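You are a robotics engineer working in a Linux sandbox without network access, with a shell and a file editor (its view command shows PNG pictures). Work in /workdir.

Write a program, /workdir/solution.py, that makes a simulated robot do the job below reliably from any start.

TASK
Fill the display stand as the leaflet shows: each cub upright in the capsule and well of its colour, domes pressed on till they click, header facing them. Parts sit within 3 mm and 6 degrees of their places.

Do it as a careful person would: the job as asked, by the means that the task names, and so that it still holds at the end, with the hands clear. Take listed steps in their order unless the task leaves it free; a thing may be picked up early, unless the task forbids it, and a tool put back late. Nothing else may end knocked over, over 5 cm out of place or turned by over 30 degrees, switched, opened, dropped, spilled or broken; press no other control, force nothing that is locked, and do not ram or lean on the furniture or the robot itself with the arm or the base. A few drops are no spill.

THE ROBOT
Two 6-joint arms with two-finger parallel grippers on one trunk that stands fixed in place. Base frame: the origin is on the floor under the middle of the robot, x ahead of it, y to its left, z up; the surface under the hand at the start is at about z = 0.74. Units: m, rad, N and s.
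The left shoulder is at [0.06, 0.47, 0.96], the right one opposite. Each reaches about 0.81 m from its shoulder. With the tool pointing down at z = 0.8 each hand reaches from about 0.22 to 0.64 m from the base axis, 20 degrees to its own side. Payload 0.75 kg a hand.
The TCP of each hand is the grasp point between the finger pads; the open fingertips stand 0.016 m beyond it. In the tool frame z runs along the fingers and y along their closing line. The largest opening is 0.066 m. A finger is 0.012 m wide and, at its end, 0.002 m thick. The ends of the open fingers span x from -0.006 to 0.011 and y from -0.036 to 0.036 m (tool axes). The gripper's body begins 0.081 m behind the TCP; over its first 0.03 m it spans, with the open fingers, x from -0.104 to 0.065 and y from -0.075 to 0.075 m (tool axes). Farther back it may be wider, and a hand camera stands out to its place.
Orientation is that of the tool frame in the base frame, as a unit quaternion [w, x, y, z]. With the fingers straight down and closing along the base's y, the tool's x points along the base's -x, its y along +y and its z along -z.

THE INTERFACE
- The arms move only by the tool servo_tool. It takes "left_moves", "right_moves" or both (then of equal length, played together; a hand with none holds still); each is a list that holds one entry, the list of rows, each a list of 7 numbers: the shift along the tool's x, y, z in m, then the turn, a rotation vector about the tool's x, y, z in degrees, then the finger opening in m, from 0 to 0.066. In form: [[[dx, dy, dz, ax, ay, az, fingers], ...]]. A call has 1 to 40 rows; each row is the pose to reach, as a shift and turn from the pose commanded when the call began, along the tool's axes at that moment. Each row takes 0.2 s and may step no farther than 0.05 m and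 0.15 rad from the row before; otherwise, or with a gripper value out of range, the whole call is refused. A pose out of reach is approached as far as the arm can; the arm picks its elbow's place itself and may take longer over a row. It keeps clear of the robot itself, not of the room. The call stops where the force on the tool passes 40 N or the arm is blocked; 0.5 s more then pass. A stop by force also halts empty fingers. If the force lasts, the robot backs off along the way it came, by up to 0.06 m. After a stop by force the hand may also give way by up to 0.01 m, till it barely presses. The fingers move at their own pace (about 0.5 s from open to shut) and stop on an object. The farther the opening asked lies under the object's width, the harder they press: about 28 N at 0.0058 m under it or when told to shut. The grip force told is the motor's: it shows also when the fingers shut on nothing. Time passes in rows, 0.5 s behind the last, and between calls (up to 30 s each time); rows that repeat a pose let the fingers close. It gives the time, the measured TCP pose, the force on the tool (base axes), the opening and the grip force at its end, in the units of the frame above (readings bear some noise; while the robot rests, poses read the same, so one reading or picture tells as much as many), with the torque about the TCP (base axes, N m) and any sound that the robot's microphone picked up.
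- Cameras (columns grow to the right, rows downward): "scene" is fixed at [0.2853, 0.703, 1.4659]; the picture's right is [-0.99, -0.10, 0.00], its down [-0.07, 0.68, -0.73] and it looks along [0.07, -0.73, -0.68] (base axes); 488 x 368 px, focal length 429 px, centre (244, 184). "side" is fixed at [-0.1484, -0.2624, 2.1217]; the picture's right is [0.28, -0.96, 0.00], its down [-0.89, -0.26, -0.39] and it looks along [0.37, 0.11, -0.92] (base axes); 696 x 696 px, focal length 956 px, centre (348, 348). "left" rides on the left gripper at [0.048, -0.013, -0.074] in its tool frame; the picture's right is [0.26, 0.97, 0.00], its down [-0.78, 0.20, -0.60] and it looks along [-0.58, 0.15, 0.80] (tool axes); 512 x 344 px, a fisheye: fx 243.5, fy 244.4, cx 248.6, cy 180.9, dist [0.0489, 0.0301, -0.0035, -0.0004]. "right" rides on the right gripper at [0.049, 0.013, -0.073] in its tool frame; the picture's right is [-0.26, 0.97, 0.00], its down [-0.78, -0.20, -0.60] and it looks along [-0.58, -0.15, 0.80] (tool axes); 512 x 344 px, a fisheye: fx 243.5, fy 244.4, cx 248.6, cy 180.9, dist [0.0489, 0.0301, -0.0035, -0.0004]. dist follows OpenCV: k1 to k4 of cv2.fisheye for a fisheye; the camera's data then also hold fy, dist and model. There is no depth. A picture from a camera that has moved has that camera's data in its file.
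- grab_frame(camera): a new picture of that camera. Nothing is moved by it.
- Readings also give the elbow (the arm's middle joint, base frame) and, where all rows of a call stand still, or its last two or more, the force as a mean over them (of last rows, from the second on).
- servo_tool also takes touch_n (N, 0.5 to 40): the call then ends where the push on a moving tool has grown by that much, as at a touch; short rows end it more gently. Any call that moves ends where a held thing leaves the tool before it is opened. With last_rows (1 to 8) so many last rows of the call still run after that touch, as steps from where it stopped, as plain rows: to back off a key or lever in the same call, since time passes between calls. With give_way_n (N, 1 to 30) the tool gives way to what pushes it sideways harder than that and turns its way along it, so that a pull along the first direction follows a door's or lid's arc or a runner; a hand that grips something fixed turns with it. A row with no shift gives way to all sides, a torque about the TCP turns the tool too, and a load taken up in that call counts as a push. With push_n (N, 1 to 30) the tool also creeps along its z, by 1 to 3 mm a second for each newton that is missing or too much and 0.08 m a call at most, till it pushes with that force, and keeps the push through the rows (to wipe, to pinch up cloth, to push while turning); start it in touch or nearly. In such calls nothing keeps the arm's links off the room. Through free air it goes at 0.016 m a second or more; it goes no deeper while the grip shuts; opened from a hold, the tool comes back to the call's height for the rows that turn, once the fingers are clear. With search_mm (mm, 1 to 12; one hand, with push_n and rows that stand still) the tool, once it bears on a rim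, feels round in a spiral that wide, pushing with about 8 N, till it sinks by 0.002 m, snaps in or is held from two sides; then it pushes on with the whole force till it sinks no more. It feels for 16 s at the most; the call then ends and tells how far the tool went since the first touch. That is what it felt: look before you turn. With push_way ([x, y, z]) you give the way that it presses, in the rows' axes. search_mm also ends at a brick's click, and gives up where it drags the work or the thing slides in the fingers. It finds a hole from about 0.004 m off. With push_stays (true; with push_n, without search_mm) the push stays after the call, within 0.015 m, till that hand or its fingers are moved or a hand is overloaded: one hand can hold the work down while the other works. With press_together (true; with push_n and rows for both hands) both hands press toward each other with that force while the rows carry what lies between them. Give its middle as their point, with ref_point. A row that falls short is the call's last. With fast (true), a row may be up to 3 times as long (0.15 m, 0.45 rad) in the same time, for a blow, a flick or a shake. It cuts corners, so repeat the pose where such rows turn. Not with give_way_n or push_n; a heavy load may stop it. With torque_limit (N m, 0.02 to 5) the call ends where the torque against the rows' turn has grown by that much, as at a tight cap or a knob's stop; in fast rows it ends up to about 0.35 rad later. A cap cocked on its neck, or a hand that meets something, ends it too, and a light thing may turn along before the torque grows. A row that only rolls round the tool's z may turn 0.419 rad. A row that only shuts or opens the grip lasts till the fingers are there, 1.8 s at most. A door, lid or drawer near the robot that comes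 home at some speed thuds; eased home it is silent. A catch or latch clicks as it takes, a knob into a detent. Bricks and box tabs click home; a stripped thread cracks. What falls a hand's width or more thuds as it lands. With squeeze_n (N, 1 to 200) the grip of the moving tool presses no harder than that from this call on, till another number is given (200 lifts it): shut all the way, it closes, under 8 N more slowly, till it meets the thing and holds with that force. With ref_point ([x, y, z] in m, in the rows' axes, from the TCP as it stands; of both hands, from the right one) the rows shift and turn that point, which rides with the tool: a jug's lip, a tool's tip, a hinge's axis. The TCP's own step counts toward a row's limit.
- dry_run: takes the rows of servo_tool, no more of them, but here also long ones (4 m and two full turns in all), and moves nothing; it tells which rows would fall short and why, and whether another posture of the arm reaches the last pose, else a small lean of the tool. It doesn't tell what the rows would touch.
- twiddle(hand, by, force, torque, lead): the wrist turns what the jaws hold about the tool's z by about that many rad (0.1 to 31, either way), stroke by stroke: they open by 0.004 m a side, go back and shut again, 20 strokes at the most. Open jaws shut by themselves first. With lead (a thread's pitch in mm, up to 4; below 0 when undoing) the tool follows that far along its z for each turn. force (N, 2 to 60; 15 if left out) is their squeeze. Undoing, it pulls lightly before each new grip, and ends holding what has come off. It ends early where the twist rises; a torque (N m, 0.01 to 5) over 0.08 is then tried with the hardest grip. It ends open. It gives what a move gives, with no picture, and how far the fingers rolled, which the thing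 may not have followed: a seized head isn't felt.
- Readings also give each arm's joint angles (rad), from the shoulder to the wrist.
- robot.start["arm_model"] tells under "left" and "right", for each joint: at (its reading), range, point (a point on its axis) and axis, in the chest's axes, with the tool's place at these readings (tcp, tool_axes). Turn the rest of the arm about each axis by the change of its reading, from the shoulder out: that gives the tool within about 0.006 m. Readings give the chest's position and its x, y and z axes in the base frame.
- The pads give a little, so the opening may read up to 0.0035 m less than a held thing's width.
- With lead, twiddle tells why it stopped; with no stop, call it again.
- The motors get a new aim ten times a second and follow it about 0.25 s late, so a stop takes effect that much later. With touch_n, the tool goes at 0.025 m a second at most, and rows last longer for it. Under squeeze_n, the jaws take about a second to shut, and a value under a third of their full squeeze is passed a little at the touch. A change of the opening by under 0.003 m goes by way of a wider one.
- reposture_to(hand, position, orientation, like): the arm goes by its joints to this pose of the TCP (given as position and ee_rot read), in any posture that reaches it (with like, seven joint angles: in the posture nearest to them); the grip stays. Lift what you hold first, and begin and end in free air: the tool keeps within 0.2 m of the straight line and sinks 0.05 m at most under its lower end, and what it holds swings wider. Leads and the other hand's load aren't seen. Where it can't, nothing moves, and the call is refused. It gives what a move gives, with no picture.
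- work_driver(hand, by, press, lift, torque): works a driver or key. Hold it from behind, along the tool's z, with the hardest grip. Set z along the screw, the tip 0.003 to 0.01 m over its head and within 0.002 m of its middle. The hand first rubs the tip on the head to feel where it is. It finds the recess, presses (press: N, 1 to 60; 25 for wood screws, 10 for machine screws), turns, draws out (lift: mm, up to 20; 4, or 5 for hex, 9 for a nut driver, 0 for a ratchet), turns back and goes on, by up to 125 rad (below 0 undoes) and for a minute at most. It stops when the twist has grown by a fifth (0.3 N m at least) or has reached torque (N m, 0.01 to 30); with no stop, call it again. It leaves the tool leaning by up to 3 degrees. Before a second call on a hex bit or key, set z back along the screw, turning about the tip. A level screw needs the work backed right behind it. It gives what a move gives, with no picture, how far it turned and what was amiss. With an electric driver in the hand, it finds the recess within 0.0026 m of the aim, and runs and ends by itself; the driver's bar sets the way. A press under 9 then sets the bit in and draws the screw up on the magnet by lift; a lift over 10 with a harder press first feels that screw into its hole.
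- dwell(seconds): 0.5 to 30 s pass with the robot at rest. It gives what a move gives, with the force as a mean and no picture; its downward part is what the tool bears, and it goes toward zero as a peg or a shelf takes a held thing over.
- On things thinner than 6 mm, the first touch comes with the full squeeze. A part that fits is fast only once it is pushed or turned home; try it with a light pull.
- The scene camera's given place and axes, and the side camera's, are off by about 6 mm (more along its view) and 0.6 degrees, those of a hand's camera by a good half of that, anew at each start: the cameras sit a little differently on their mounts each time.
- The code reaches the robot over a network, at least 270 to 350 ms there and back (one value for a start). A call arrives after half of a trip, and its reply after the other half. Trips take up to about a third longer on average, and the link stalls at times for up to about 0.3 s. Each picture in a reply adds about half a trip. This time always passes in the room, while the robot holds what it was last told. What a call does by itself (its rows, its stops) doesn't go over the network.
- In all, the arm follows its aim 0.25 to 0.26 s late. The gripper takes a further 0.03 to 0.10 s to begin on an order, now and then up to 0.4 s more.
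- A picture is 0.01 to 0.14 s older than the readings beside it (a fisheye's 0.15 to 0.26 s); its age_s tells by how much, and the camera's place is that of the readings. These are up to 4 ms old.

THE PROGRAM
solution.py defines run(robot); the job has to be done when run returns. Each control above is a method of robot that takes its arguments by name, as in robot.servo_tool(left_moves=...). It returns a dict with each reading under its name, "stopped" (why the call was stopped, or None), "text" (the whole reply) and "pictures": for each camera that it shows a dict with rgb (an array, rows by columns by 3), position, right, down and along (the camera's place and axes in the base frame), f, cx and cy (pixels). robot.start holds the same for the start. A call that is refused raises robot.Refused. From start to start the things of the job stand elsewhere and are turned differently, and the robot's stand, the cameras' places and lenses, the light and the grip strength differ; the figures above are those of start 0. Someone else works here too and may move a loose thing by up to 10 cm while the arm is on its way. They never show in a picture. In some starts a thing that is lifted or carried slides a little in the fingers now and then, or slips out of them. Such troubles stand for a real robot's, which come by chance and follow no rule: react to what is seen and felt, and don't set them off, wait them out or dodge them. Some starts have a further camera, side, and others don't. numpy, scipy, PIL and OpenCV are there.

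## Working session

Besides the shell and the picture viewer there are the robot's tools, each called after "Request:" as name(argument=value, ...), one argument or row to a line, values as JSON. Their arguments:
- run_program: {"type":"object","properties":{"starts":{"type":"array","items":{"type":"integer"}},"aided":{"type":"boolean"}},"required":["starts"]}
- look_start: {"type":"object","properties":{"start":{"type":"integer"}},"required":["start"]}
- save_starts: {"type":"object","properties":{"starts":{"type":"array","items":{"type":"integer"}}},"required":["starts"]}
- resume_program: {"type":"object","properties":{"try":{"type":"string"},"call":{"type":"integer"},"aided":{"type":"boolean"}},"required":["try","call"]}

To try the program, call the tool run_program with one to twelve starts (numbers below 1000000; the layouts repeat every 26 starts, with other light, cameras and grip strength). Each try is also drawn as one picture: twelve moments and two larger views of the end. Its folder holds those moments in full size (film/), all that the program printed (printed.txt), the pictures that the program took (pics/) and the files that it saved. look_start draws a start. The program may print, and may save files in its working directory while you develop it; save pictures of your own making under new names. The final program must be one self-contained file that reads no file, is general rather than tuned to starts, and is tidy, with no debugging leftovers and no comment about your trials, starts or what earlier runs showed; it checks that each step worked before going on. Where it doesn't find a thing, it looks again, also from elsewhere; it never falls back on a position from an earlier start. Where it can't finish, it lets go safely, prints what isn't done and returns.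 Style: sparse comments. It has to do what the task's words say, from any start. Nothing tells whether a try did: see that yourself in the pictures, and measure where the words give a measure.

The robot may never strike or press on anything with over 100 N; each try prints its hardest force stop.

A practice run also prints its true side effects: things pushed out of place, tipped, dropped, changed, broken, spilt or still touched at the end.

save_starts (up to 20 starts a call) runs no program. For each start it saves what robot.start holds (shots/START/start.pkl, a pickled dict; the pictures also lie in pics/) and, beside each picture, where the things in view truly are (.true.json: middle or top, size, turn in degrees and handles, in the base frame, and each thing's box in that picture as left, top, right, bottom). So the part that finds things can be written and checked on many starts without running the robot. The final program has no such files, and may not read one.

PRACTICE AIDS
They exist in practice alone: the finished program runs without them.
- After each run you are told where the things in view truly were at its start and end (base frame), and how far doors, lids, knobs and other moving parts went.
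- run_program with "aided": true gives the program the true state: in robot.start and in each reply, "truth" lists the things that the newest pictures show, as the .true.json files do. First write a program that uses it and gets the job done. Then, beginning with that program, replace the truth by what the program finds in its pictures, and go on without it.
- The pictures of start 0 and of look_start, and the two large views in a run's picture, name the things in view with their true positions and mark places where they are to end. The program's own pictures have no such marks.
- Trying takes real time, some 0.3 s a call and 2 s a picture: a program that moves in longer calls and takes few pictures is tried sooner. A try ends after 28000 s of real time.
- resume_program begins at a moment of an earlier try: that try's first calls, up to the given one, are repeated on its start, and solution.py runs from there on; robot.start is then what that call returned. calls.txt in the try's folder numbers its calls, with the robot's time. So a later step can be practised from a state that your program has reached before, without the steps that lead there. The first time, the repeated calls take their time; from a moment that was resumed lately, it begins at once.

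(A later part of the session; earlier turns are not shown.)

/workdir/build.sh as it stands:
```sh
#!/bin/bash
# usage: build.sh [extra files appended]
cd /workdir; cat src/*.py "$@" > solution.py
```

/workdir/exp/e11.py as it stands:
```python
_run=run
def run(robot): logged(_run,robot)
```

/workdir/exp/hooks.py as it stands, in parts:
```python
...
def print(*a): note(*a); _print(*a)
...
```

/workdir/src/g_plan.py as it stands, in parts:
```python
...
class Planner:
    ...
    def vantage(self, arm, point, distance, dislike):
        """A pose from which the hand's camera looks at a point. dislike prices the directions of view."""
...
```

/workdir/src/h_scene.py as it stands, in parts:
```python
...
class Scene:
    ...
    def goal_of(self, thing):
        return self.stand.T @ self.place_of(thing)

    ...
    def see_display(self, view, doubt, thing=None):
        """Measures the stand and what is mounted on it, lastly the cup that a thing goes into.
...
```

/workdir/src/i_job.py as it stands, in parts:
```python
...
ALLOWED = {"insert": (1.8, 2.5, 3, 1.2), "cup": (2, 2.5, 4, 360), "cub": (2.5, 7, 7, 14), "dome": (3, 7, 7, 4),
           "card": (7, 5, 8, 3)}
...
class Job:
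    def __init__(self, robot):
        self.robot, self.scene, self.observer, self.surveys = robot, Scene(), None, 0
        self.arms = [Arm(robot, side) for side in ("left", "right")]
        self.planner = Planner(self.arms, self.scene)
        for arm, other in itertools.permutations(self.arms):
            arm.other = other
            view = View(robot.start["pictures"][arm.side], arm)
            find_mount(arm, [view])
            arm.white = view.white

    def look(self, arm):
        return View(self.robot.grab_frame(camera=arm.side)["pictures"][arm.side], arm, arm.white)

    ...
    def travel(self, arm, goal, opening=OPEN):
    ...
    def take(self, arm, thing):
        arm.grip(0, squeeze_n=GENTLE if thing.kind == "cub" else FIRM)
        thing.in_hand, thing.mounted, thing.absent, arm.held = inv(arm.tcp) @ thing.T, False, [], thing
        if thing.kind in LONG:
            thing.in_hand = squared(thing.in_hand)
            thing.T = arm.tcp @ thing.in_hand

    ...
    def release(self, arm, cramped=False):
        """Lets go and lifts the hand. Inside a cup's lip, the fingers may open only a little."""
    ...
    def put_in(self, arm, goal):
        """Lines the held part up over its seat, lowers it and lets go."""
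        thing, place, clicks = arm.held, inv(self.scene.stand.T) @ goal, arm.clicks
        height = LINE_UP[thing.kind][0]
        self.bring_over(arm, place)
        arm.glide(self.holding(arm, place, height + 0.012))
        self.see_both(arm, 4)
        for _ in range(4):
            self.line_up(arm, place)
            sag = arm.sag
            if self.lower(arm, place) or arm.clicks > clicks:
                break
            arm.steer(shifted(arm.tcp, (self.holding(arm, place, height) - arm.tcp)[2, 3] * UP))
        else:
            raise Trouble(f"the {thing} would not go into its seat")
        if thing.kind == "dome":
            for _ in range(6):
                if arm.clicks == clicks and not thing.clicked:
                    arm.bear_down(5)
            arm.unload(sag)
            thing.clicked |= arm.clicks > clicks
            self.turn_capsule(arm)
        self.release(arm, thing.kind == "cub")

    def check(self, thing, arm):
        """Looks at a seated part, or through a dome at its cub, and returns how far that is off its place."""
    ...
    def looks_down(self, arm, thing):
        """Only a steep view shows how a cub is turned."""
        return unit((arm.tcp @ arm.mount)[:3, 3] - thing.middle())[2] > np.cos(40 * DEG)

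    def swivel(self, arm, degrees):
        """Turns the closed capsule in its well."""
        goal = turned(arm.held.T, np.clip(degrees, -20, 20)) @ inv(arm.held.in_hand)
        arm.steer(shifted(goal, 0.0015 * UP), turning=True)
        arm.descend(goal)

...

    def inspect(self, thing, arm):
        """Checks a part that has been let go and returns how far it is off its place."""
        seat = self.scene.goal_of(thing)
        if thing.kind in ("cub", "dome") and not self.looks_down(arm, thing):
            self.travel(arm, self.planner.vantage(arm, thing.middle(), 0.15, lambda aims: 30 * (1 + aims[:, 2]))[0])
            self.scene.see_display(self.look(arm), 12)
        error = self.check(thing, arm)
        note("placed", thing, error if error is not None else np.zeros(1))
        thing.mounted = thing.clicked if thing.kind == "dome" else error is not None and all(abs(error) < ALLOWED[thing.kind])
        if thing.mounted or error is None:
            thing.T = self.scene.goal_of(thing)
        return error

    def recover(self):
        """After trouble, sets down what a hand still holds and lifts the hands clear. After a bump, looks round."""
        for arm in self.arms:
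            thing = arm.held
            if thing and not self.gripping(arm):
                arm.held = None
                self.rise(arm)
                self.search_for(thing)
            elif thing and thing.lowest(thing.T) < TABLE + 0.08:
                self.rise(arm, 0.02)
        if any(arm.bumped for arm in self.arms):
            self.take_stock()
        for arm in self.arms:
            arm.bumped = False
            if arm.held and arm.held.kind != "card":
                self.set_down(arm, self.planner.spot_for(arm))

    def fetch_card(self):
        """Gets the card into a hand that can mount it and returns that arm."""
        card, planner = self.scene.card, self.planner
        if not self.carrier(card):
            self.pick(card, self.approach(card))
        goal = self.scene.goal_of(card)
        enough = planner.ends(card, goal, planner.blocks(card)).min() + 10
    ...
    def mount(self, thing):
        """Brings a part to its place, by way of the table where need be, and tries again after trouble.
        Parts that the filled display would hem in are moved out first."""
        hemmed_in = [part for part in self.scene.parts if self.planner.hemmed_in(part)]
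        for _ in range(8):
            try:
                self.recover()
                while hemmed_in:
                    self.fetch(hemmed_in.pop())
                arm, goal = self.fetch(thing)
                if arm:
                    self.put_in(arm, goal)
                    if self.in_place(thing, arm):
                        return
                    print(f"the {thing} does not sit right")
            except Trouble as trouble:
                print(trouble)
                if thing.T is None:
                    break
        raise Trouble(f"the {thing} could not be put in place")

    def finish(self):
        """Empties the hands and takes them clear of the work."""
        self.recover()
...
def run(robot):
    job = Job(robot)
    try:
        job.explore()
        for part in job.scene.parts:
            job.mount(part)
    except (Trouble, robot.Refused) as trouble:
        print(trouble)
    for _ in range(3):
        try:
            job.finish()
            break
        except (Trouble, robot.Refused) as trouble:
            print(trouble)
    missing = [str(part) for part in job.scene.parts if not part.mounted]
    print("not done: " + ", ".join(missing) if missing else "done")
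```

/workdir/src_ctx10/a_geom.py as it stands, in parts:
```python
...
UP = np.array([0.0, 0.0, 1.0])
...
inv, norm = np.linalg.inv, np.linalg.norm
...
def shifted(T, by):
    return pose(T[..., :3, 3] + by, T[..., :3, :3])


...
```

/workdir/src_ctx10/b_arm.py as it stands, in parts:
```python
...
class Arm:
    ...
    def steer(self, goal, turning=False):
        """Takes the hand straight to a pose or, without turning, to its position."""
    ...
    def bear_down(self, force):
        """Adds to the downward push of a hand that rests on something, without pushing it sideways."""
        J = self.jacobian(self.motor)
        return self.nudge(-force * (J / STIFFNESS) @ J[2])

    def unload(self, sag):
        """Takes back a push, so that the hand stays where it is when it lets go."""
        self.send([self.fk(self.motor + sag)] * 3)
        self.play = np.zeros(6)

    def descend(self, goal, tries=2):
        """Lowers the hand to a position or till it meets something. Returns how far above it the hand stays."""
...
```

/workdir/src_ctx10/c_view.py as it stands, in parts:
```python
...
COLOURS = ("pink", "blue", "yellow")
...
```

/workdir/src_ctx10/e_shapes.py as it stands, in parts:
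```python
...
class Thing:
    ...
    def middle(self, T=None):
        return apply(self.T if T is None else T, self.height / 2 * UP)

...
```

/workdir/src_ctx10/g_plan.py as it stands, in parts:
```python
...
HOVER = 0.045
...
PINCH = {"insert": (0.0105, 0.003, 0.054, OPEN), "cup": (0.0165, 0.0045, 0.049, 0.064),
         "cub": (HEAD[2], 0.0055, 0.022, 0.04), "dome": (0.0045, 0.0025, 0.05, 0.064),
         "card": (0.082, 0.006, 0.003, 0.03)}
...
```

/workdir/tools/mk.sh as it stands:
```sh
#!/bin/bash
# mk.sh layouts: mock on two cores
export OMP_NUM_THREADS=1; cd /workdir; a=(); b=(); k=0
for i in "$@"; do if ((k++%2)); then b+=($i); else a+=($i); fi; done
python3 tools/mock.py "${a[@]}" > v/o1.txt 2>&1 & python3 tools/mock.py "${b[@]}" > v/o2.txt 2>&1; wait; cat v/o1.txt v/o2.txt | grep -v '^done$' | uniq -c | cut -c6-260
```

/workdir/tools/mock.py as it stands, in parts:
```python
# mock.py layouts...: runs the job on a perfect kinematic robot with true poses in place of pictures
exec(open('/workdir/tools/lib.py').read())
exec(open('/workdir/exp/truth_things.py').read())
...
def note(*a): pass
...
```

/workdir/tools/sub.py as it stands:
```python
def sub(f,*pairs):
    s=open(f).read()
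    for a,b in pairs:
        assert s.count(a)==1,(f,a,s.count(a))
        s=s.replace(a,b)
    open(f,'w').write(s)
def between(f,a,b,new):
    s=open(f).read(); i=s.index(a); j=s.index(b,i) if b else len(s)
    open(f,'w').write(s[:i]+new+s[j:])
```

```bash
cd /workdir && export OMP_NUM_THREADS=1 && cat > /tmp/p3.py <<'E'
import sys; sys.path.insert(0,'/workdir/tools')
from sub import *
between('/workdir/src/i_job.py','    def inspect(self, thing, arm):','    def recover(self):','''    def inspect(self, thing, arm):
        """Checks a part that has been let go, a cub from above."""
        if thing.kind in ("cub", "dome") and not self.looks_down(arm, thing):
            self.travel(arm, self.planner.vantage(arm, thing.middle(), 0.15, lambda aims: 30 * (1 + aims[:, 2]))[0])
            self.scene.see_display(self.look(arm), 12)
        error = self.check(thing, arm)
        note("placed", thing, error if error is not None else np.zeros(1))
        return error

    def in_place(self, thing, arm):
        error = self.inspect(thing, arm)
        thing.mounted = error is not None and all(abs(error) < ALLOWED[thing.kind]) and thing.kind != "dome"
        if thing.mounted or error is None:
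            thing.T = self.scene.goal_of(thing)
        return thing.mounted

    def true_up(self, dome, arm):
        """Checks a closed capsule, and turns it again while its cub does not face the front."""
        for again in (True, True, True, False):
            dome.mounted = True
            error = self.inspect(dome, arm)
            if error is None or abs(error[3]) < ALLOWED["dome"][3] or not again:
                break
            self.travel(arm, shifted(dome.T @ inv(dome.in_hand), HOVER * UP), PINCH["dome"][3])
            if not self.scene.see_display(self.look(arm), 12, dome):
                break
            arm.steer(shifted(dome.T @ inv(dome.in_hand), 0.014 * UP), turning=True)
            self.scene.see_display(self.look(arm), 3, dome)
            arm.descend(dome.T @ inv(dome.in_hand))
            self.take(arm, dome)
            self.swivel(arm, -error[3])
            self.release(arm)
        if error is None or any(abs(error) > ALLOWED["dome"]):
            self.doubtful.append(self.scene.cubs[COLOURS.index(dome.colour)])

''')
sub('/workdir/src/i_job.py',
('''        self.robot, self.scene, self.observer, self.surveys = robot, Scene(), None, 0
''','''        self.robot, self.scene, self.observer, self.surveys, self.doubtful = robot, Scene(), None, 0, []
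'''),
('''                    self.put_in(arm, goal)
                    if self.in_place(thing, arm):
                        return
                    print(f"the {thing} does not sit right")
            except Trouble as trouble:
                print(trouble)
                if thing.T is None:
                    break
''','''                    self.put_in(arm, goal)
                    if thing.clicked:
                        self.true_up(thing, arm)
                    elif not self.in_place(thing, arm):
                        print(f"the {thing} does not sit right")
            except Trouble as trouble:
                print(trouble)
            if thing.mounted:
                return
            if thing.T is None:
                break
'''),
('''            for _ in range(6):
                if arm.clicks == clicks and not thing.clicked:
                    arm.bear_down(5)
            arm.unload(sag)
            thing.clicked |= arm.clicks > clicks
''','''            for _ in range(6):
                if arm.clicks == clicks:
                    arm.bear_down(5)
            arm.unload(sag)
            thing.clicked = arm.clicks > clicks
'''),
('if not part.mounted]\n    print','if not part.mounted or part in job.doubtful]\n    print'),
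)
E
python3 /tmp/p3.py; CARD=1 HO=1 tools/mk.sh 20 22 9 5 17 4 | grep -v "ho right"; tools/mk.sh 21 22 23 17
```

```text
 1    ho left cost 16 give x -62 lean 10 head 1 13 take x 98 lean -40 head 0 placemin 0 yaw -90 strain 0 0 room 89 dy 254
 1    ho left cost 3 give x -62 lean 10 head 1 0 take x 98 lean -40 head 0 placemin 0 yaw -90 strain 0 0 room 89 dy 254
 1 20 n 44 slack -0.10 d 76 fetch/fetch/ho/hand_ f 114 hand_/face_/look_/trave carL19 passl99 legs 2 7s
 1    ho left cost 24 give x -18 lean 5 head 1 20 take x 94 lean 60 head 1 placemin 0 yaw -90 strain 0 0 room 82 dy 268
 1    ho left cost 5 give x -18 lean 5 head 1 0 take x 94 lean 60 head 1 placemin 0 yaw -90 strain 0 0 room 82 dy 268
 1 9 n 44 slack -0.31 d 61 fetch/fetch/ho/hand_ f 122 hand_/face_/look_/trave carL27 passl99 legs 2 5s
 1    ho left cost 16 give x -83 lean -45 head 1 13 take x 75 lean 20 head 0 placemin 0 yaw -90 strain 0 0 room 81 dy 232
 1    ho left cost 3 give x -83 lean -45 head 1 0 take x 75 lean 20 head 0 placemin 0 yaw -90 strain 0 0 room 81 dy 232
 1 17 n 45 slack 0.22 d 61 fetch/ho/hand_/trave f 130 mount/put_i/lower/sink carL19 passl99 legs 2 8s
 1    ho left cost 12 give x 50 lean -10 head 0 8 take x -77 lean 35 head 0 placemin 0 yaw 90 strain 0 0 room 64 dy 276
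 1    ho left cost 4 give x 50 lean -10 head 0 0 take x -77 lean 35 head 0 placemin 0 yaw 90 strain 0 0 room 64 dy 276
 1 22 n 45 slack -0.15 d 51 fetch/fetch/ho/hand_ f 139 hand_/face_/look_/trave carL15 passl99 legs 2 5s
 1    ho left cost 10 give x 49 lean -5 head 0 4 take x -92 lean 35 head 0 placemin 0 yaw 90 strain 0 0 room 72 dy 273
 1    ho left cost 7 give x 49 lean -5 head 0 0 take x -92 lean 35 head 0 placemin 0 yaw 90 strain 0 0 room 72 dy 273
 1 5 n 45 slack 0.24 d 54 fetch/fetch/ho/hand_ f 124 hand_/face_/look_/trave carL13 passl99 legs 2 6s
 1    ho left cost 4 give x -20 lean -10 head 1 0 take x 94 lean 50 head 1 placemin 1 yaw -90 strain 0 0 room 82 dy 302
 1    ho left cost 4 give x -20 lean -10 head 1 0 take x 94 lean 50 head 1 placemin 1 yaw -90 strain 0 0 room 82 dy 302
 1 4 n 44 slack 1.01 d 73 fetch/fetch/ho/hand_ f 124 hand_/face_/look_/trave carL7 passl99 legs 2 6s
 1 21 n 346 slack -0.88 f 136 put_i/bring/look_/trave ycubL4 ydomR8 legs 12 22s -30/0 -38/0 -15/0 -22/0
 1 23 n 358 slack 0.27 f 130 run/mount/put_i/line_ ydomL5 bcupR4 legs 13 19s -22/90 -30/0 -15/0
 1 22 n 417 slack -0.64 d 51 fetch/fetch/ho/hand_ f 139 hand_/face_/look_/trave insR6 ycupR6 pcubL5 bcubL5 ycubL24 ycubL4 ydomR7 carL15 passl99 legs 16 31s -38/80 -38/80 45/90 -38/90
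 1 17 n 442 slack -0.59 d 61 appro/ho/hand_/trave f 116 hand_/face_/look_/trave pcubL552 carL19 pcubL27 passl99 pcubR16 passr99 bcubL20 passl99 bcubL4 ycubL4 pdomR16 passr99 passl99 legs 20 38s 60/0 -45/10 -22/0 -22/0 -45/10 -30/0 -30/0
```

```bash
cd /workdir && ./build.sh exp/hooks.py exp/e11.py && df -h /workdir | tail -1 && du -sh runs
```

```text
/dev/vda        252G  4.6G   77G   6% /
2.8G	runs
```

Request:
run_program(
  starts=[17,21,22,23,46,35,30,38],
  aided=true,
)

```text
start 17: the program ran to its end; ended at 1342 s after 574 calls; force stops 0; side effects: none; picture: runs/037_start17/film.png
truly, at the start (base frame, m): display stand middle [0.499, -0.078, 0.759], turned 102.0 degrees; well insert middle [0.358, -0.113, 0.747], turned 107.0 degrees; header card middle [0.663, 0.146, 0.801], turned -92.0 degrees; pink capsule cup middle [0.331, -0.413, 0.751], turned -24.0 degrees; pink cub middle [0.734, 0.187, 0.758], turned -180.0 degrees; blue capsule cup middle [0.532, -0.24, 0.751], turned -172.0 degrees; blue cub middle [0.476, 0.282, 0.758], turned -2.0 degrees; yellow capsule cup middle [0.525, -0.428, 0.755], turned 87.0 degrees; yellow cub middle [0.575, 0.069, 0.758], turned -13.0 degrees; capsule dome middle [0.619, -0.249, 0.755], turned -118.0 degrees; capsule dome middle [0.393, -0.536, 0.755], turned 156.0 degrees; capsule dome middle [0.456, -0.438, 0.759], turned -5.0 degrees; cub tray middle [0.47, 0.15, 0.748], turned -90.0 degrees; capsule tray middle [0.49, -0.4, 0.748], turned -90.0 degrees; card holder middle [0.661, 0.146, 0.752], turned -92.0 degrees; leaflet middle [0.782, -0.225, 0.873], turned -94.0 degrees
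truly, at the end (base frame, m): display stand middle [0.501, -0.076, 0.759], turned 103.0 degrees; well insert middle [0.513, -0.073, 0.755], turned 103.0 degrees; header card middle [0.466, -0.084, 0.803], turned 102.0 degrees; pink capsule cup middle [0.527, -0.139, 0.765], turned 157.0 degrees; pink cub middle [0.528, -0.139, 0.776], turned 102.0 degrees; blue capsule cup middle [0.513, -0.073, 0.765], turned -173.0 degrees; blue cub middle [0.513, -0.072, 0.776], turned 103.0 degrees; yellow capsule cup middle [0.498, -0.007, 0.765], turned -77.0 degrees; yellow cub middle [0.499, -0.007, 0.776], turned 102.0 degrees; capsule dome middle [0.513, -0.073, 0.787], turned -78.0 degrees; capsule dome middle [0.498, -0.007, 0.787], turned 127.0 degrees; capsule dome middle [0.527, -0.139, 0.787], turned 164.0 degrees; road wheel middle [0.455, 0.549, 0.751], turned -90.0 degrees; collar middle [0.454, 0.608, 0.75], turned -90.0 degrees; capsule tray middle [0.49, -0.4, 0.748], turned -90.0 degrees; gear tray middle [0.49, 0.605, 0.748], turned -90.0 degrees
the yellow cub does not sit right
the yellow cub does not sit right
done
calls 574 cpu 92 t 1341.7 MB 408

start 21: the program ran to its end; ended at 852 s after 396 calls; force stops 0; side effects: none; picture: runs/037_start21/film.png
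truly, at the start (base frame, m): display stand middle [0.451, -0.099, 0.759], turned -87.0 degrees; well insert middle [0.335, -0.11, 0.747], turned -88.0 degrees; header card middle [0.578, 0.077, 0.801], turned -87.0 degrees; pink capsule cup middle [0.338, -0.27, 0.751], turned 12.0 degrees; pink cub middle [0.507, 0.161, 0.758], turned 28.0 degrees; blue capsule cup middle [0.567, -0.307, 0.751], turned -43.0 degrees; blue cub middle [0.274, 0.077, 0.758], turned -118.0 degrees; yellow capsule cup middle [0.433, -0.289, 0.751], turned -92.0 degrees; yellow cub middle [0.532, 0.241, 0.758], turned -51.0 degrees; capsule dome middle [0.283, -0.46, 0.755], turned -88.0 degrees; capsule dome middle [0.451, -0.434, 0.759], turned -176.0 degrees; capsule dome middle [0.55, -0.495, 0.759], turned 159.0 degrees; capsule tray middle [0.461, -0.431, 0.748], turned -91.0 degrees; cub tray middle [0.42, 0.15, 0.748], turned -90.0 degrees; card holder middle [0.577, 0.077, 0.752], turned -87.0 degrees
truly, at the end (base frame, m): display stand middle [0.451, -0.099, 0.759], turned -87.0 degrees; well insert middle [0.44, -0.099, 0.755], turned -87.0 degrees; header card middle [0.488, -0.096, 0.803], turned -87.0 degrees; pink capsule cup middle [0.436, -0.031, 0.765], turned 165.0 degrees; pink cub middle [0.436, -0.03, 0.776], turned -86.0 degrees; blue capsule cup middle [0.44, -0.099, 0.765], turned -48.0 degrees; blue cub middle [0.439, -0.099, 0.776], turned -86.0 degrees; yellow capsule cup middle [0.444, -0.167, 0.765], turned 130.0 degrees; yellow cub middle [0.443, -0.166, 0.776], turned -89.0 degrees; capsule dome middle [0.44, -0.099, 0.787], turned 178.0 degrees; capsule dome middle [0.436, -0.031, 0.787], turned 136.0 degrees; capsule dome middle [0.444, -0.167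, 0.787], turned -28.0 degrees; road wheel middle [0.405, 0.549, 0.751], turned -90.0 degrees; capsule tray middle [0.461, -0.431, 0.748], turned -91.0 degrees; gear tray middle [0.44, 0.605, 0.748], turned -90.0 degrees; drive gear middle [0.472, 0.545, 0.757], turned 30.0 degrees
done
calls 396 cpu 58 t 851.8 MB 354

start 22: the program ran to its end; ended at 1236 s after 569 calls; force stops 0; side effects: none; picture: runs/037_start22/film.png
truly, at the start (base frame, m): display stand middle [0.558, -0.004, 0.759], turned 45.0 degrees; well insert middle [0.37, -0.015, 0.747], turned -93.0 degrees; header card middle [0.615, 0.273, 0.801], turned -100.0 degrees; pink capsule cup middle [0.329, -0.178, 0.751], turned 106.0 degrees; pink cub middle [0.352, 0.204, 0.758], turned -173.0 degrees; blue capsule cup middle [0.615, -0.161, 0.751], turned 72.0 degrees; blue cub middle [0.514, 0.177, 0.762], turned 3.0 degrees; yellow capsule cup middle [0.439, -0.329, 0.755], turned 94.0 degrees; yellow cub middle [0.764, 0.267, 0.758], turned -110.0 degrees; capsule dome middle [0.458, -0.175, 0.755], turned 109.0 degrees; capsule dome middle [0.529, -0.288, 0.759], turned 145.0 degrees; capsule dome middle [0.608, -0.337, 0.759], turned -15.0 degrees; capsule tray middle [0.511, -0.336, 0.748], turned -94.0 degrees; cub tray middle [0.494, 0.24, 0.748], turned -85.0 degrees
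truly, at the end (base frame, m): display stand middle [0.558, -0.004, 0.759], turned 45.0 degrees; well insert middle [0.567, -0.012, 0.755], turned 45.0 degrees; header card middle [0.615, 0.273, 0.801], turned -100.0 degrees; pink capsule cup middle [0.519, -0.06, 0.765], turned -9.0 degrees; pink cub middle [0.352, 0.204, 0.758], turned -173.0 degrees; blue capsule cup middle [0.567, -0.012, 0.765], turned 116.0 degrees; blue cub middle [0.521, 0.176, 0.762], turned 25.0 degrees; yellow capsule cup middle [0.481, 0.075, 0.751], turned 74.0 degrees; yellow cub middle [0.764, 0.267, 0.758], turned -110.0 degrees; capsule dome middle [0.458, -0.175, 0.755], turned 109.0 degrees; capsule dome middle [0.529, -0.288, 0.759], turned 145.0 degrees; capsule dome middle [0.608, -0.337, 0.759], turned -15.0 degrees; road wheel middle [0.455, 0.649, 0.751], turned -90.0 degrees; drive gear middle [0.522, 0.645, 0.757], turned 30.0 degrees; capsule tray middle [0.511, -0.336, 0.748], turned -94.0 degrees; gear tray middle [0.49, 0.705, 0.748], turned -90.0 degrees
the yellow cup would not go into its seat
the yellow cup would not go into its seat
the yellow cup would not go into its seat
the yellow cup would not go into its seat
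the yellow cup would not go into its seat
the yellow cup would not go into its seat
the yellow cup would not go into its seat
the yellow cup could not be put in place
not done: yellow cup, pink cub, blue cub, yellow cub, pink dome, blue dome, yellow dome, card
calls 569 cpu 51 t 1236.2 MB 351

start 23: the program ran to its end; ended at 895 s after 419 calls; force stops 0; side effects: none; picture: runs/037_start23/film.png
truly, at the start (base frame, m): display stand middle [0.491, 0.167, 0.759], turned 92.0 degrees; well insert middle [0.371, 0.159, 0.747], turned 87.0 degrees; header card middle [0.56, 0.485, 0.801], turned -102.0 degrees; pink capsule cup middle [0.543, -0.141, 0.755], turned 151.0 degrees; pink cub middle [0.289, 0.48, 0.758], turned -148.0 degrees; blue capsule cup middle [0.399, -0.191, 0.755], turned -171.0 degrees; blue cub middle [0.621, 0.201, 0.758], turned 116.0 degrees; yellow capsule cup middle [0.284, -0.159, 0.751], turned -12.0 degrees; yellow cub middle [0.396, 0.611, 0.758], turned -15.0 degrees; capsule dome middle [0.272, -0.018, 0.755], turned -58.0 degrees; capsule dome middle [0.427, -0.067, 0.759], turned -69.0 degrees; capsule dome middle [0.593, 0.065, 0.755], turned 1.0 degrees; cub tray middle [0.42, 0.45, 0.748], turned -90.0 degrees; card holder middle [0.558, 0.485, 0.752], turned -102.0 degrees; capsule tray middle [0.471, -0.131, 0.748], turned -93.0 degrees; leaflet middle [0.768, 0.219, 0.873], turned -92.0 degrees
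truly, at the end (base frame, m): display stand middle [0.495, 0.165, 0.759], turned 92.0 degrees; well insert middle [0.507, 0.165, 0.755], turned 92.0 degrees; header card middle [0.459, 0.164, 0.803], turned 92.0 degrees; pink capsule cup middle [0.509, 0.097, 0.765], turned 116.0 degrees; pink cub middle [0.51, 0.097, 0.776], turned 91.0 degrees; blue capsule cup middle [0.507, 0.165, 0.765], turned 31.0 degrees; blue cub middle [0.507, 0.166, 0.776], turned 91.0 degrees; yellow capsule cup middle [0.505, 0.233, 0.765], turned 11.0 degrees; yellow cub middle [0.505, 0.233, 0.776], turned 91.0 degrees; capsule dome middle [0.507, 0.165, 0.787], turned -25.0 degrees; capsule dome middle [0.509, 0.097, 0.787], turned -81.0 degrees; capsule dome middle [0.505, 0.233, 0.787], turned 4.0 degrees; cub tray middle [0.42, 0.45, 0.748], turned -90.0 degrees; card holder middle [0.558, 0.485, 0.752], turned -102.0 degrees; body tray middle [0.51, -0.65, 0.748], turned -90.0 degrees
done
calls 419 cpu 52 t 895.1 MB 363

start 46: the program ran to its end; ended at 978 s after 432 calls; force stops 0; side effects: none; picture: runs/037_start46/film.png
truly, at the start (base frame, m): display stand middle [0.47, -0.019, 0.759], turned -85.0 degrees; well insert middle [0.312, 0.037, 0.747], turned 95.0 degrees; header card middle [0.646, 0.246, 0.801], turned -112.0 degrees; pink capsule cup middle [0.44, -0.262, 0.755], turned -90.0 degrees; pink cub middle [0.582, 0.037, 0.758], turned 63.0 degrees; blue capsule cup middle [0.375, -0.436, 0.751], turned -56.0 degrees; blue cub middle [0.532, 0.157, 0.758], turned 3.0 degrees; yellow capsule cup middle [0.44, -0.174, 0.751], turned -175.0 degrees; yellow cub middle [0.304, 0.299, 0.758], turned -56.0 degrees; capsule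 dome middle [0.364, -0.338, 0.759], turned -90.0 degrees; capsule dome middle [0.307, -0.148, 0.755], turned 139.0 degrees; capsule dome middle [0.486, -0.36, 0.759], turned -96.0 degrees; capsule tray middle [0.44, -0.3, 0.748], turned -90.0 degrees; cub tray middle [0.42, 0.25, 0.748], turned -90.0 degrees
truly, at the end (base frame, m): display stand middle [0.472, -0.017, 0.759], turned -84.0 degrees; well insert middle [0.461, -0.018, 0.755], turned -84.0 degrees; header card middle [0.507, -0.014, 0.803], turned -84.0 degrees; pink capsule cup middle [0.454, 0.05, 0.765], turned -128.0 degrees; pink cub middle [0.453, 0.05, 0.776], turned -84.0 degrees; blue capsule cup middle [0.461, -0.018, 0.765], turned 110.0 degrees; blue cub middle [0.46, -0.017, 0.776], turned -83.0 degrees; yellow capsule cup middle [0.467, -0.086, 0.765], turned 29.0 degrees; yellow cub middle [0.467, -0.086, 0.776], turned -83.0 degrees; capsule dome middle [0.461, -0.018, 0.787], turned 116.0 degrees; capsule dome middle [0.454, 0.05, 0.787], turned -86.0 degrees; capsule dome middle [0.467, -0.086, 0.787], turned 98.0 degrees; road wheel middle [0.405, 0.649, 0.751], turned -90.0 degrees; collar middle [0.404, 0.708, 0.75], turned -90.0 degrees; drive gear middle [0.472, 0.645, 0.757], turned 30.0 degrees; capsule tray middle [0.44, -0.3, 0.748], turned -90.0 degrees
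done
calls 432 cpu 61 t 977.4 MB 450

start 35: the program ran to its end; ended at 1105 s after 504 calls; force stops 1, the hardest at 40 N; side effects: none; picture: runs/037_start35/film.png
truly, at the start (base frame, m): display stand middle [0.515, -0.025, 0.759], turned -88.0 degrees; well insert middle [0.356, 0.018, 0.747], turned -91.0 degrees; header card middle [0.643, 0.186, 0.801], turned -120.0 degrees; pink capsule cup middle [0.354, -0.178, 0.751], turned -18.0 degrees; pink cub middle [0.63, 0.001, 0.758], turned -162.0 degrees; blue capsule cup middle [0.49, -0.3, 0.755], turned 12.0 degrees; blue cub middle [0.416, 0.363, 0.758], turned -161.0 degrees; yellow capsule cup middle [0.352, -0.485, 0.751], turned -12.0 degrees; yellow cub middle [0.482, 0.356, 0.758], turned 149.0 degrees; capsule dome middle [0.299, -0.294, 0.755], turned 62.0 degrees; capsule dome middle [0.492, -0.486, 0.755], turned 149.0 degrees; capsule dome middle [0.693, -0.35, 0.755], turned 77.0 degrees; cub tray middle [0.47, 0.2, 0.748], turned -90.0 degrees; card holder middle [0.642, 0.187, 0.752], turned -120.0 degrees
truly, at the end (base frame, m): display stand middle [0.518, -0.021, 0.759], turned -88.0 degrees; well insert middle [0.506, -0.021, 0.755], turned -88.0 degrees; header card middle [0.553, -0.02, 0.803], turned -88.0 degrees; pink capsule cup middle [0.503, 0.047, 0.765], turned 64.0 degrees; pink cub middle [0.502, 0.047, 0.776], turned -88.0 degrees; blue capsule cup middle [0.506, -0.021, 0.765], turned -13.0 degrees; blue cub middle [0.506, -0.021, 0.776], turned -88.0 degrees; yellow capsule cup middle [0.509, -0.089, 0.765], turned -136.0 degrees; yellow cub middle [0.507, -0.089, 0.776], turned -86.0 degrees; capsule dome middle [0.506,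 -0.021, 0.787], turned -45.0 degrees; capsule dome middle [0.503, 0.047, 0.787], turned 132.0 degrees; capsule dome middle [0.509, -0.089, 0.787], turned 149.0 degrees; road wheel middle [0.455, 0.599, 0.751], turned -90.0 degrees; collar middle [0.454, 0.658, 0.75], turned -90.0 degrees; drive gear middle [0.522, 0.595, 0.757], turned 30.0 degrees; capsule tray middle [0.49, -0.35, 0.748], turned -90.0 degrees
done
calls 504 cpu 73 t 1104.7 MB 510

start 30: the program ran to its end; ended at 704 s after 276 calls; force stops 0; side effects: none; picture: runs/037_start30/film.png
truly, at the start (base frame, m): display stand middle [0.555, 0.171, 0.759], turned -123.0 degrees; well insert middle [0.348, 0.384, 0.747], turned -96.0 degrees; header card middle [0.586, 0.47, 0.801], turned -102.0 degrees; pink capsule cup middle [0.497, -0.294, 0.751], turned 84.0 degrees; pink cub middle [0.685, 0.486, 0.758], turned -60.0 degrees; blue capsule cup middle [0.443, 0.007, 0.751], turned 44.0 degrees; blue cub middle [0.323, 0.236, 0.758], turned 107.0 degrees; yellow capsule cup middle [0.298, -0.139, 0.751], turned -150.0 degrees; yellow cub middle [0.387, 0.532, 0.758], turned -162.0 degrees; capsule dome middle [0.361, 0.108, 0.755], turned -156.0 degrees; capsule dome middle [0.585, -0.108, 0.759], turned 131.0 degrees; capsule dome middle [0.396, -0.275, 0.755], turned -72.0 degrees; cub tray middle [0.47, 0.4, 0.748], turned -90.0 degrees; capsule tray middle [0.49, -0.15, 0.748], turned -90.0 degrees; card holder middle [0.585, 0.47, 0.752], turned -102.0 degrees
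truly, at the end (base frame, m): display stand middle [0.555, 0.172, 0.759], turned -122.0 degrees; well insert middle [0.545, 0.178, 0.755], turned -122.0 degrees; header card middle [0.458, 0.073, 0.758], turned -73.0 degrees; pink capsule cup middle [0.572, 0.238, 0.77], turned 1.0 degrees; pink cub middle [0.578, 0.236, 0.777], turned -89.0 degrees; blue capsule cup middle [0.545, 0.178, 0.765], turned 133.0 degrees; blue cub middle [0.323, 0.236, 0.758], turned 107.0 degrees; yellow capsule cup middle [0.518, 0.124, 0.77], turned -158.0 degrees; yellow cub middle [0.387, 0.532, 0.758], turned -162.0 degrees; capsule dome middle [0.361, 0.108, 0.755], turned -156.0 degrees; capsule dome middle [0.585, -0.108, 0.759], turned 131.0 degrees; capsule dome middle [0.396, -0.275, 0.755], turned -72.0 degrees; cub tray middle [0.47, 0.4, 0.748], turned -90.0 degrees; card holder middle [0.584, 0.47, 0.752], turned -102.0 degrees; road wheel middle [0.455, 0.799, 0.751], turned -90.0 degrees
the pink cub does not sit right
the pink cub is not in the left hand
no hand can get at the pink cub
no hand can get at the pink cub
no hand can get at the pink cub
no hand can get at the pink cub
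no hand can get at the pink cub
no hand can get at the pink cub
the pink cub could not be put in place
not done: pink cub, blue cub, yellow cub, pink dome, blue dome, yellow dome, card
calls 276 cpu 64 t 704.3 MB 440

start 38: the program ran to its end; ended at 1005 s after 449 calls; force stops 0; side effects: none; picture: runs/037_start38/film.png
truly, at the start (base frame, m): display stand middle [0.424, -0.063, 0.759], turned -107.0 degrees; well insert middle [0.288, -0.09, 0.747], turned 97.0 degrees; header card middle [0.561, 0.215, 0.801], turned -102.0 degrees; pink capsule cup middle [0.486, -0.272, 0.755], turned 101.0 degrees; pink cub middle [0.286, 0.102, 0.758], turned -9.0 degrees; blue capsule cup middle [0.483, -0.355, 0.755], turned -130.0 degrees; blue cub middle [0.405, 0.223, 0.762], turned 75.0 degrees; yellow capsule cup middle [0.527, -0.491, 0.751], turned 160.0 degrees; yellow cub middle [0.59, 0.051, 0.758], turned 29.0 degrees; capsule dome middle [0.334, -0.274, 0.759], turned 35.0 degrees; capsule dome middle [0.59, -0.1, 0.755], turned -68.0 degrees; capsule dome middle [0.669, -0.422, 0.755], turned 140.0 degrees; cub tray middle [0.42, 0.201, 0.748], turned -106.0 degrees; capsule tray middle [0.409, -0.337, 0.748], turned -94.0 degrees; card holder middle [0.56, 0.216, 0.752], turned -102.0 degrees
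truly, at the end (base frame, m): display stand middle [0.425, -0.062, 0.759], turned -107.0 degrees; well insert middle [0.414, -0.058, 0.755], turned -107.0 degrees; header card middle [0.459, -0.072, 0.803], turned -107.0 degrees; pink capsule cup middle [0.433, 0.007, 0.765], turned 86.0 degrees; pink cub middle [0.432, 0.007, 0.776], turned -107.0 degrees; blue capsule cup middle [0.414, -0.058, 0.765], turned 148.0 degrees; blue cub middle [0.413, -0.057, 0.776], turned -107.0 degrees; yellow capsule cup middle [0.394, -0.123, 0.765], turned -2.0 degrees; yellow cub middle [0.392, -0.123, 0.776], turned -106.0 degrees; capsule dome middle [0.394, -0.123, 0.787], turned -129.0 degrees; capsule dome middle [0.433, 0.007, 0.787], turned -35.0 degrees; capsule dome middle [0.414, -0.058, 0.787], turned -101.0 degrees; capsule tray middle [0.409, -0.337, 0.748], turned -94.0 degrees; cub tray middle [0.42, 0.201, 0.748], turned -106.0 degrees
done
calls 449 cpu 60 t 1005.1 MB 395
```

```bash
cd /workdir && export OMP_NUM_THREADS=1 && cat tools/flow.py tools/story.py && python3 tools/flow.py 037_start30 0 280 | head -70
```

```text
# flow.py RUN from to: who made the calls, run-length coded
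exec(open('/workdir/tools/lib.py').read())
L=load(sys.argv[1]); a,b=map(int,sys.argv[2:4]); out=[]; n=0
for e in L:
    n=e.get('n',n)
    if not a<=n<=b: continue
    w=None
    if e['k']=='send': w=e['h'][0]+':'+[x for x in e['who'] if x not in('steer','settle','descend','unload','follow','grip','nudge','<lambda>')+()][-1] if any(x not in('steer','settle','descend','unload','follow','grip','nudge') for x in e['who']) else None
    if e['k']=='note': w='"'+e['text'][:50]+'"'
    if w and (not out or out[-1][1]!=w): out.append((n,w))
print(' '.join('%d %s'%o for o in out))
# story.py RUN from to "true name" index: at each picture, believed and true place of a thing, and the fits' shares
exec(open('/workdir/tools/lib.py').read())
L=load(sys.argv[1]); a,b=map(int,sys.argv[2:4]); F={}; i=int(sys.argv[5]); n=0; K=Scene().things[i]
for g in L:
    if g['k']=='fit': F.setdefault(g['n'],[]).append(g)
get=lambda e,n:([t for t in e['truth'] or [] if t['name']==n]+[None])[0]
for e in L:
    n=e.get('n',n)
    if not a<=n<=b: continue
    if e['k']=='pic' and e['tag']!='survey':
        s=e['state'][i][2]; t=get(e,sys.argv[4])
        print(e['n'],e['h'][0],e['tag'],'-' if s is None else '%.0f %.0f %.0f y%.0f'%(*K.middle(s)*1000,yaw_of(s)/DEG),'|',t and '%.0f %.0f %.0f y%.0f t%.0f'%(*np.array(t['centre'])*1000,t['yaw'],t['tilt']),' '.join('%s:%.2f'%(g['what'].split()[-1][:3] if g['who']!='joint' else 'J',g['share']) for g in F.get(e['n'],[]))[:70])
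    if e['k']=='note': print(e['text'])
1 l:travel 2 r:travel 3 l:travel 22 r:travel 42 l:travel 44 l:pick 48 l:take 49 l:rise 52 l:travel 53 r:travel 57 l:glide 63 l:sink 67 l:release 68 l:rise 71 "placed insert [0.2 0.  1.6 0.1]" 72 l:travel 73 r:travel 75 r:pick 78 r:take 79 r:rise 84 r:travel 86 r:set_down 89 r:release 90 r:rise 93 r:travel 95 l:travel 97 l:pick 101 l:take 102 l:rise 107 l:travel 110 l:glide 116 l:sink 119 l:release 120 l:rise 122 "placed pink cup [ 0.2  0.   1.1 -0. ]" 123 l:travel 125 l:pick 129 l:take 130 l:rise 134 l:travel 137 l:glide 143 l:sink 146 l:release 147 l:rise 149 "placed blue cup [0.1 0.1 0.4 0. ]" 151 l:travel 153 l:pick 157 l:take 158 l:rise 161 l:travel 164 l:glide 169 l:sink 172 l:release 173 l:rise 175 "placed yellow cup [0.1 0.  1.3 0. ]" 176 l:travel 180 l:pick 184 l:take 185 l:rise 188 l:travel 191 l:glide 196 l:sink 199 l:put_in 200 l:glide 203 l:sink 206 l:release 210 l:rise 212 "placed pink cub [0.]" 212 "the pink cub does not sit right" 213 l:travel 218 l:pick 223 l:take 223 "the pink cub is not in the left hand" 224 l:rise 227 l:travel 238 l:pick 242 l:take 243 l:pick 244 l:rise 247 l:travel 249 r:travel 252 r:hand_over 254 r:take 255 l:hand_over 257 l:travel 258 r:travel 259 l:travel 266 "no hand can get at the pink cub" 266 "the pink cub could not be put in place" 267 l:travel 268 r:travel 270 r:set_down 273 r:release 274 r:rise 276 r:travel 276 "not done: pink cub, blue cub, yellow cub, pink dom"
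```

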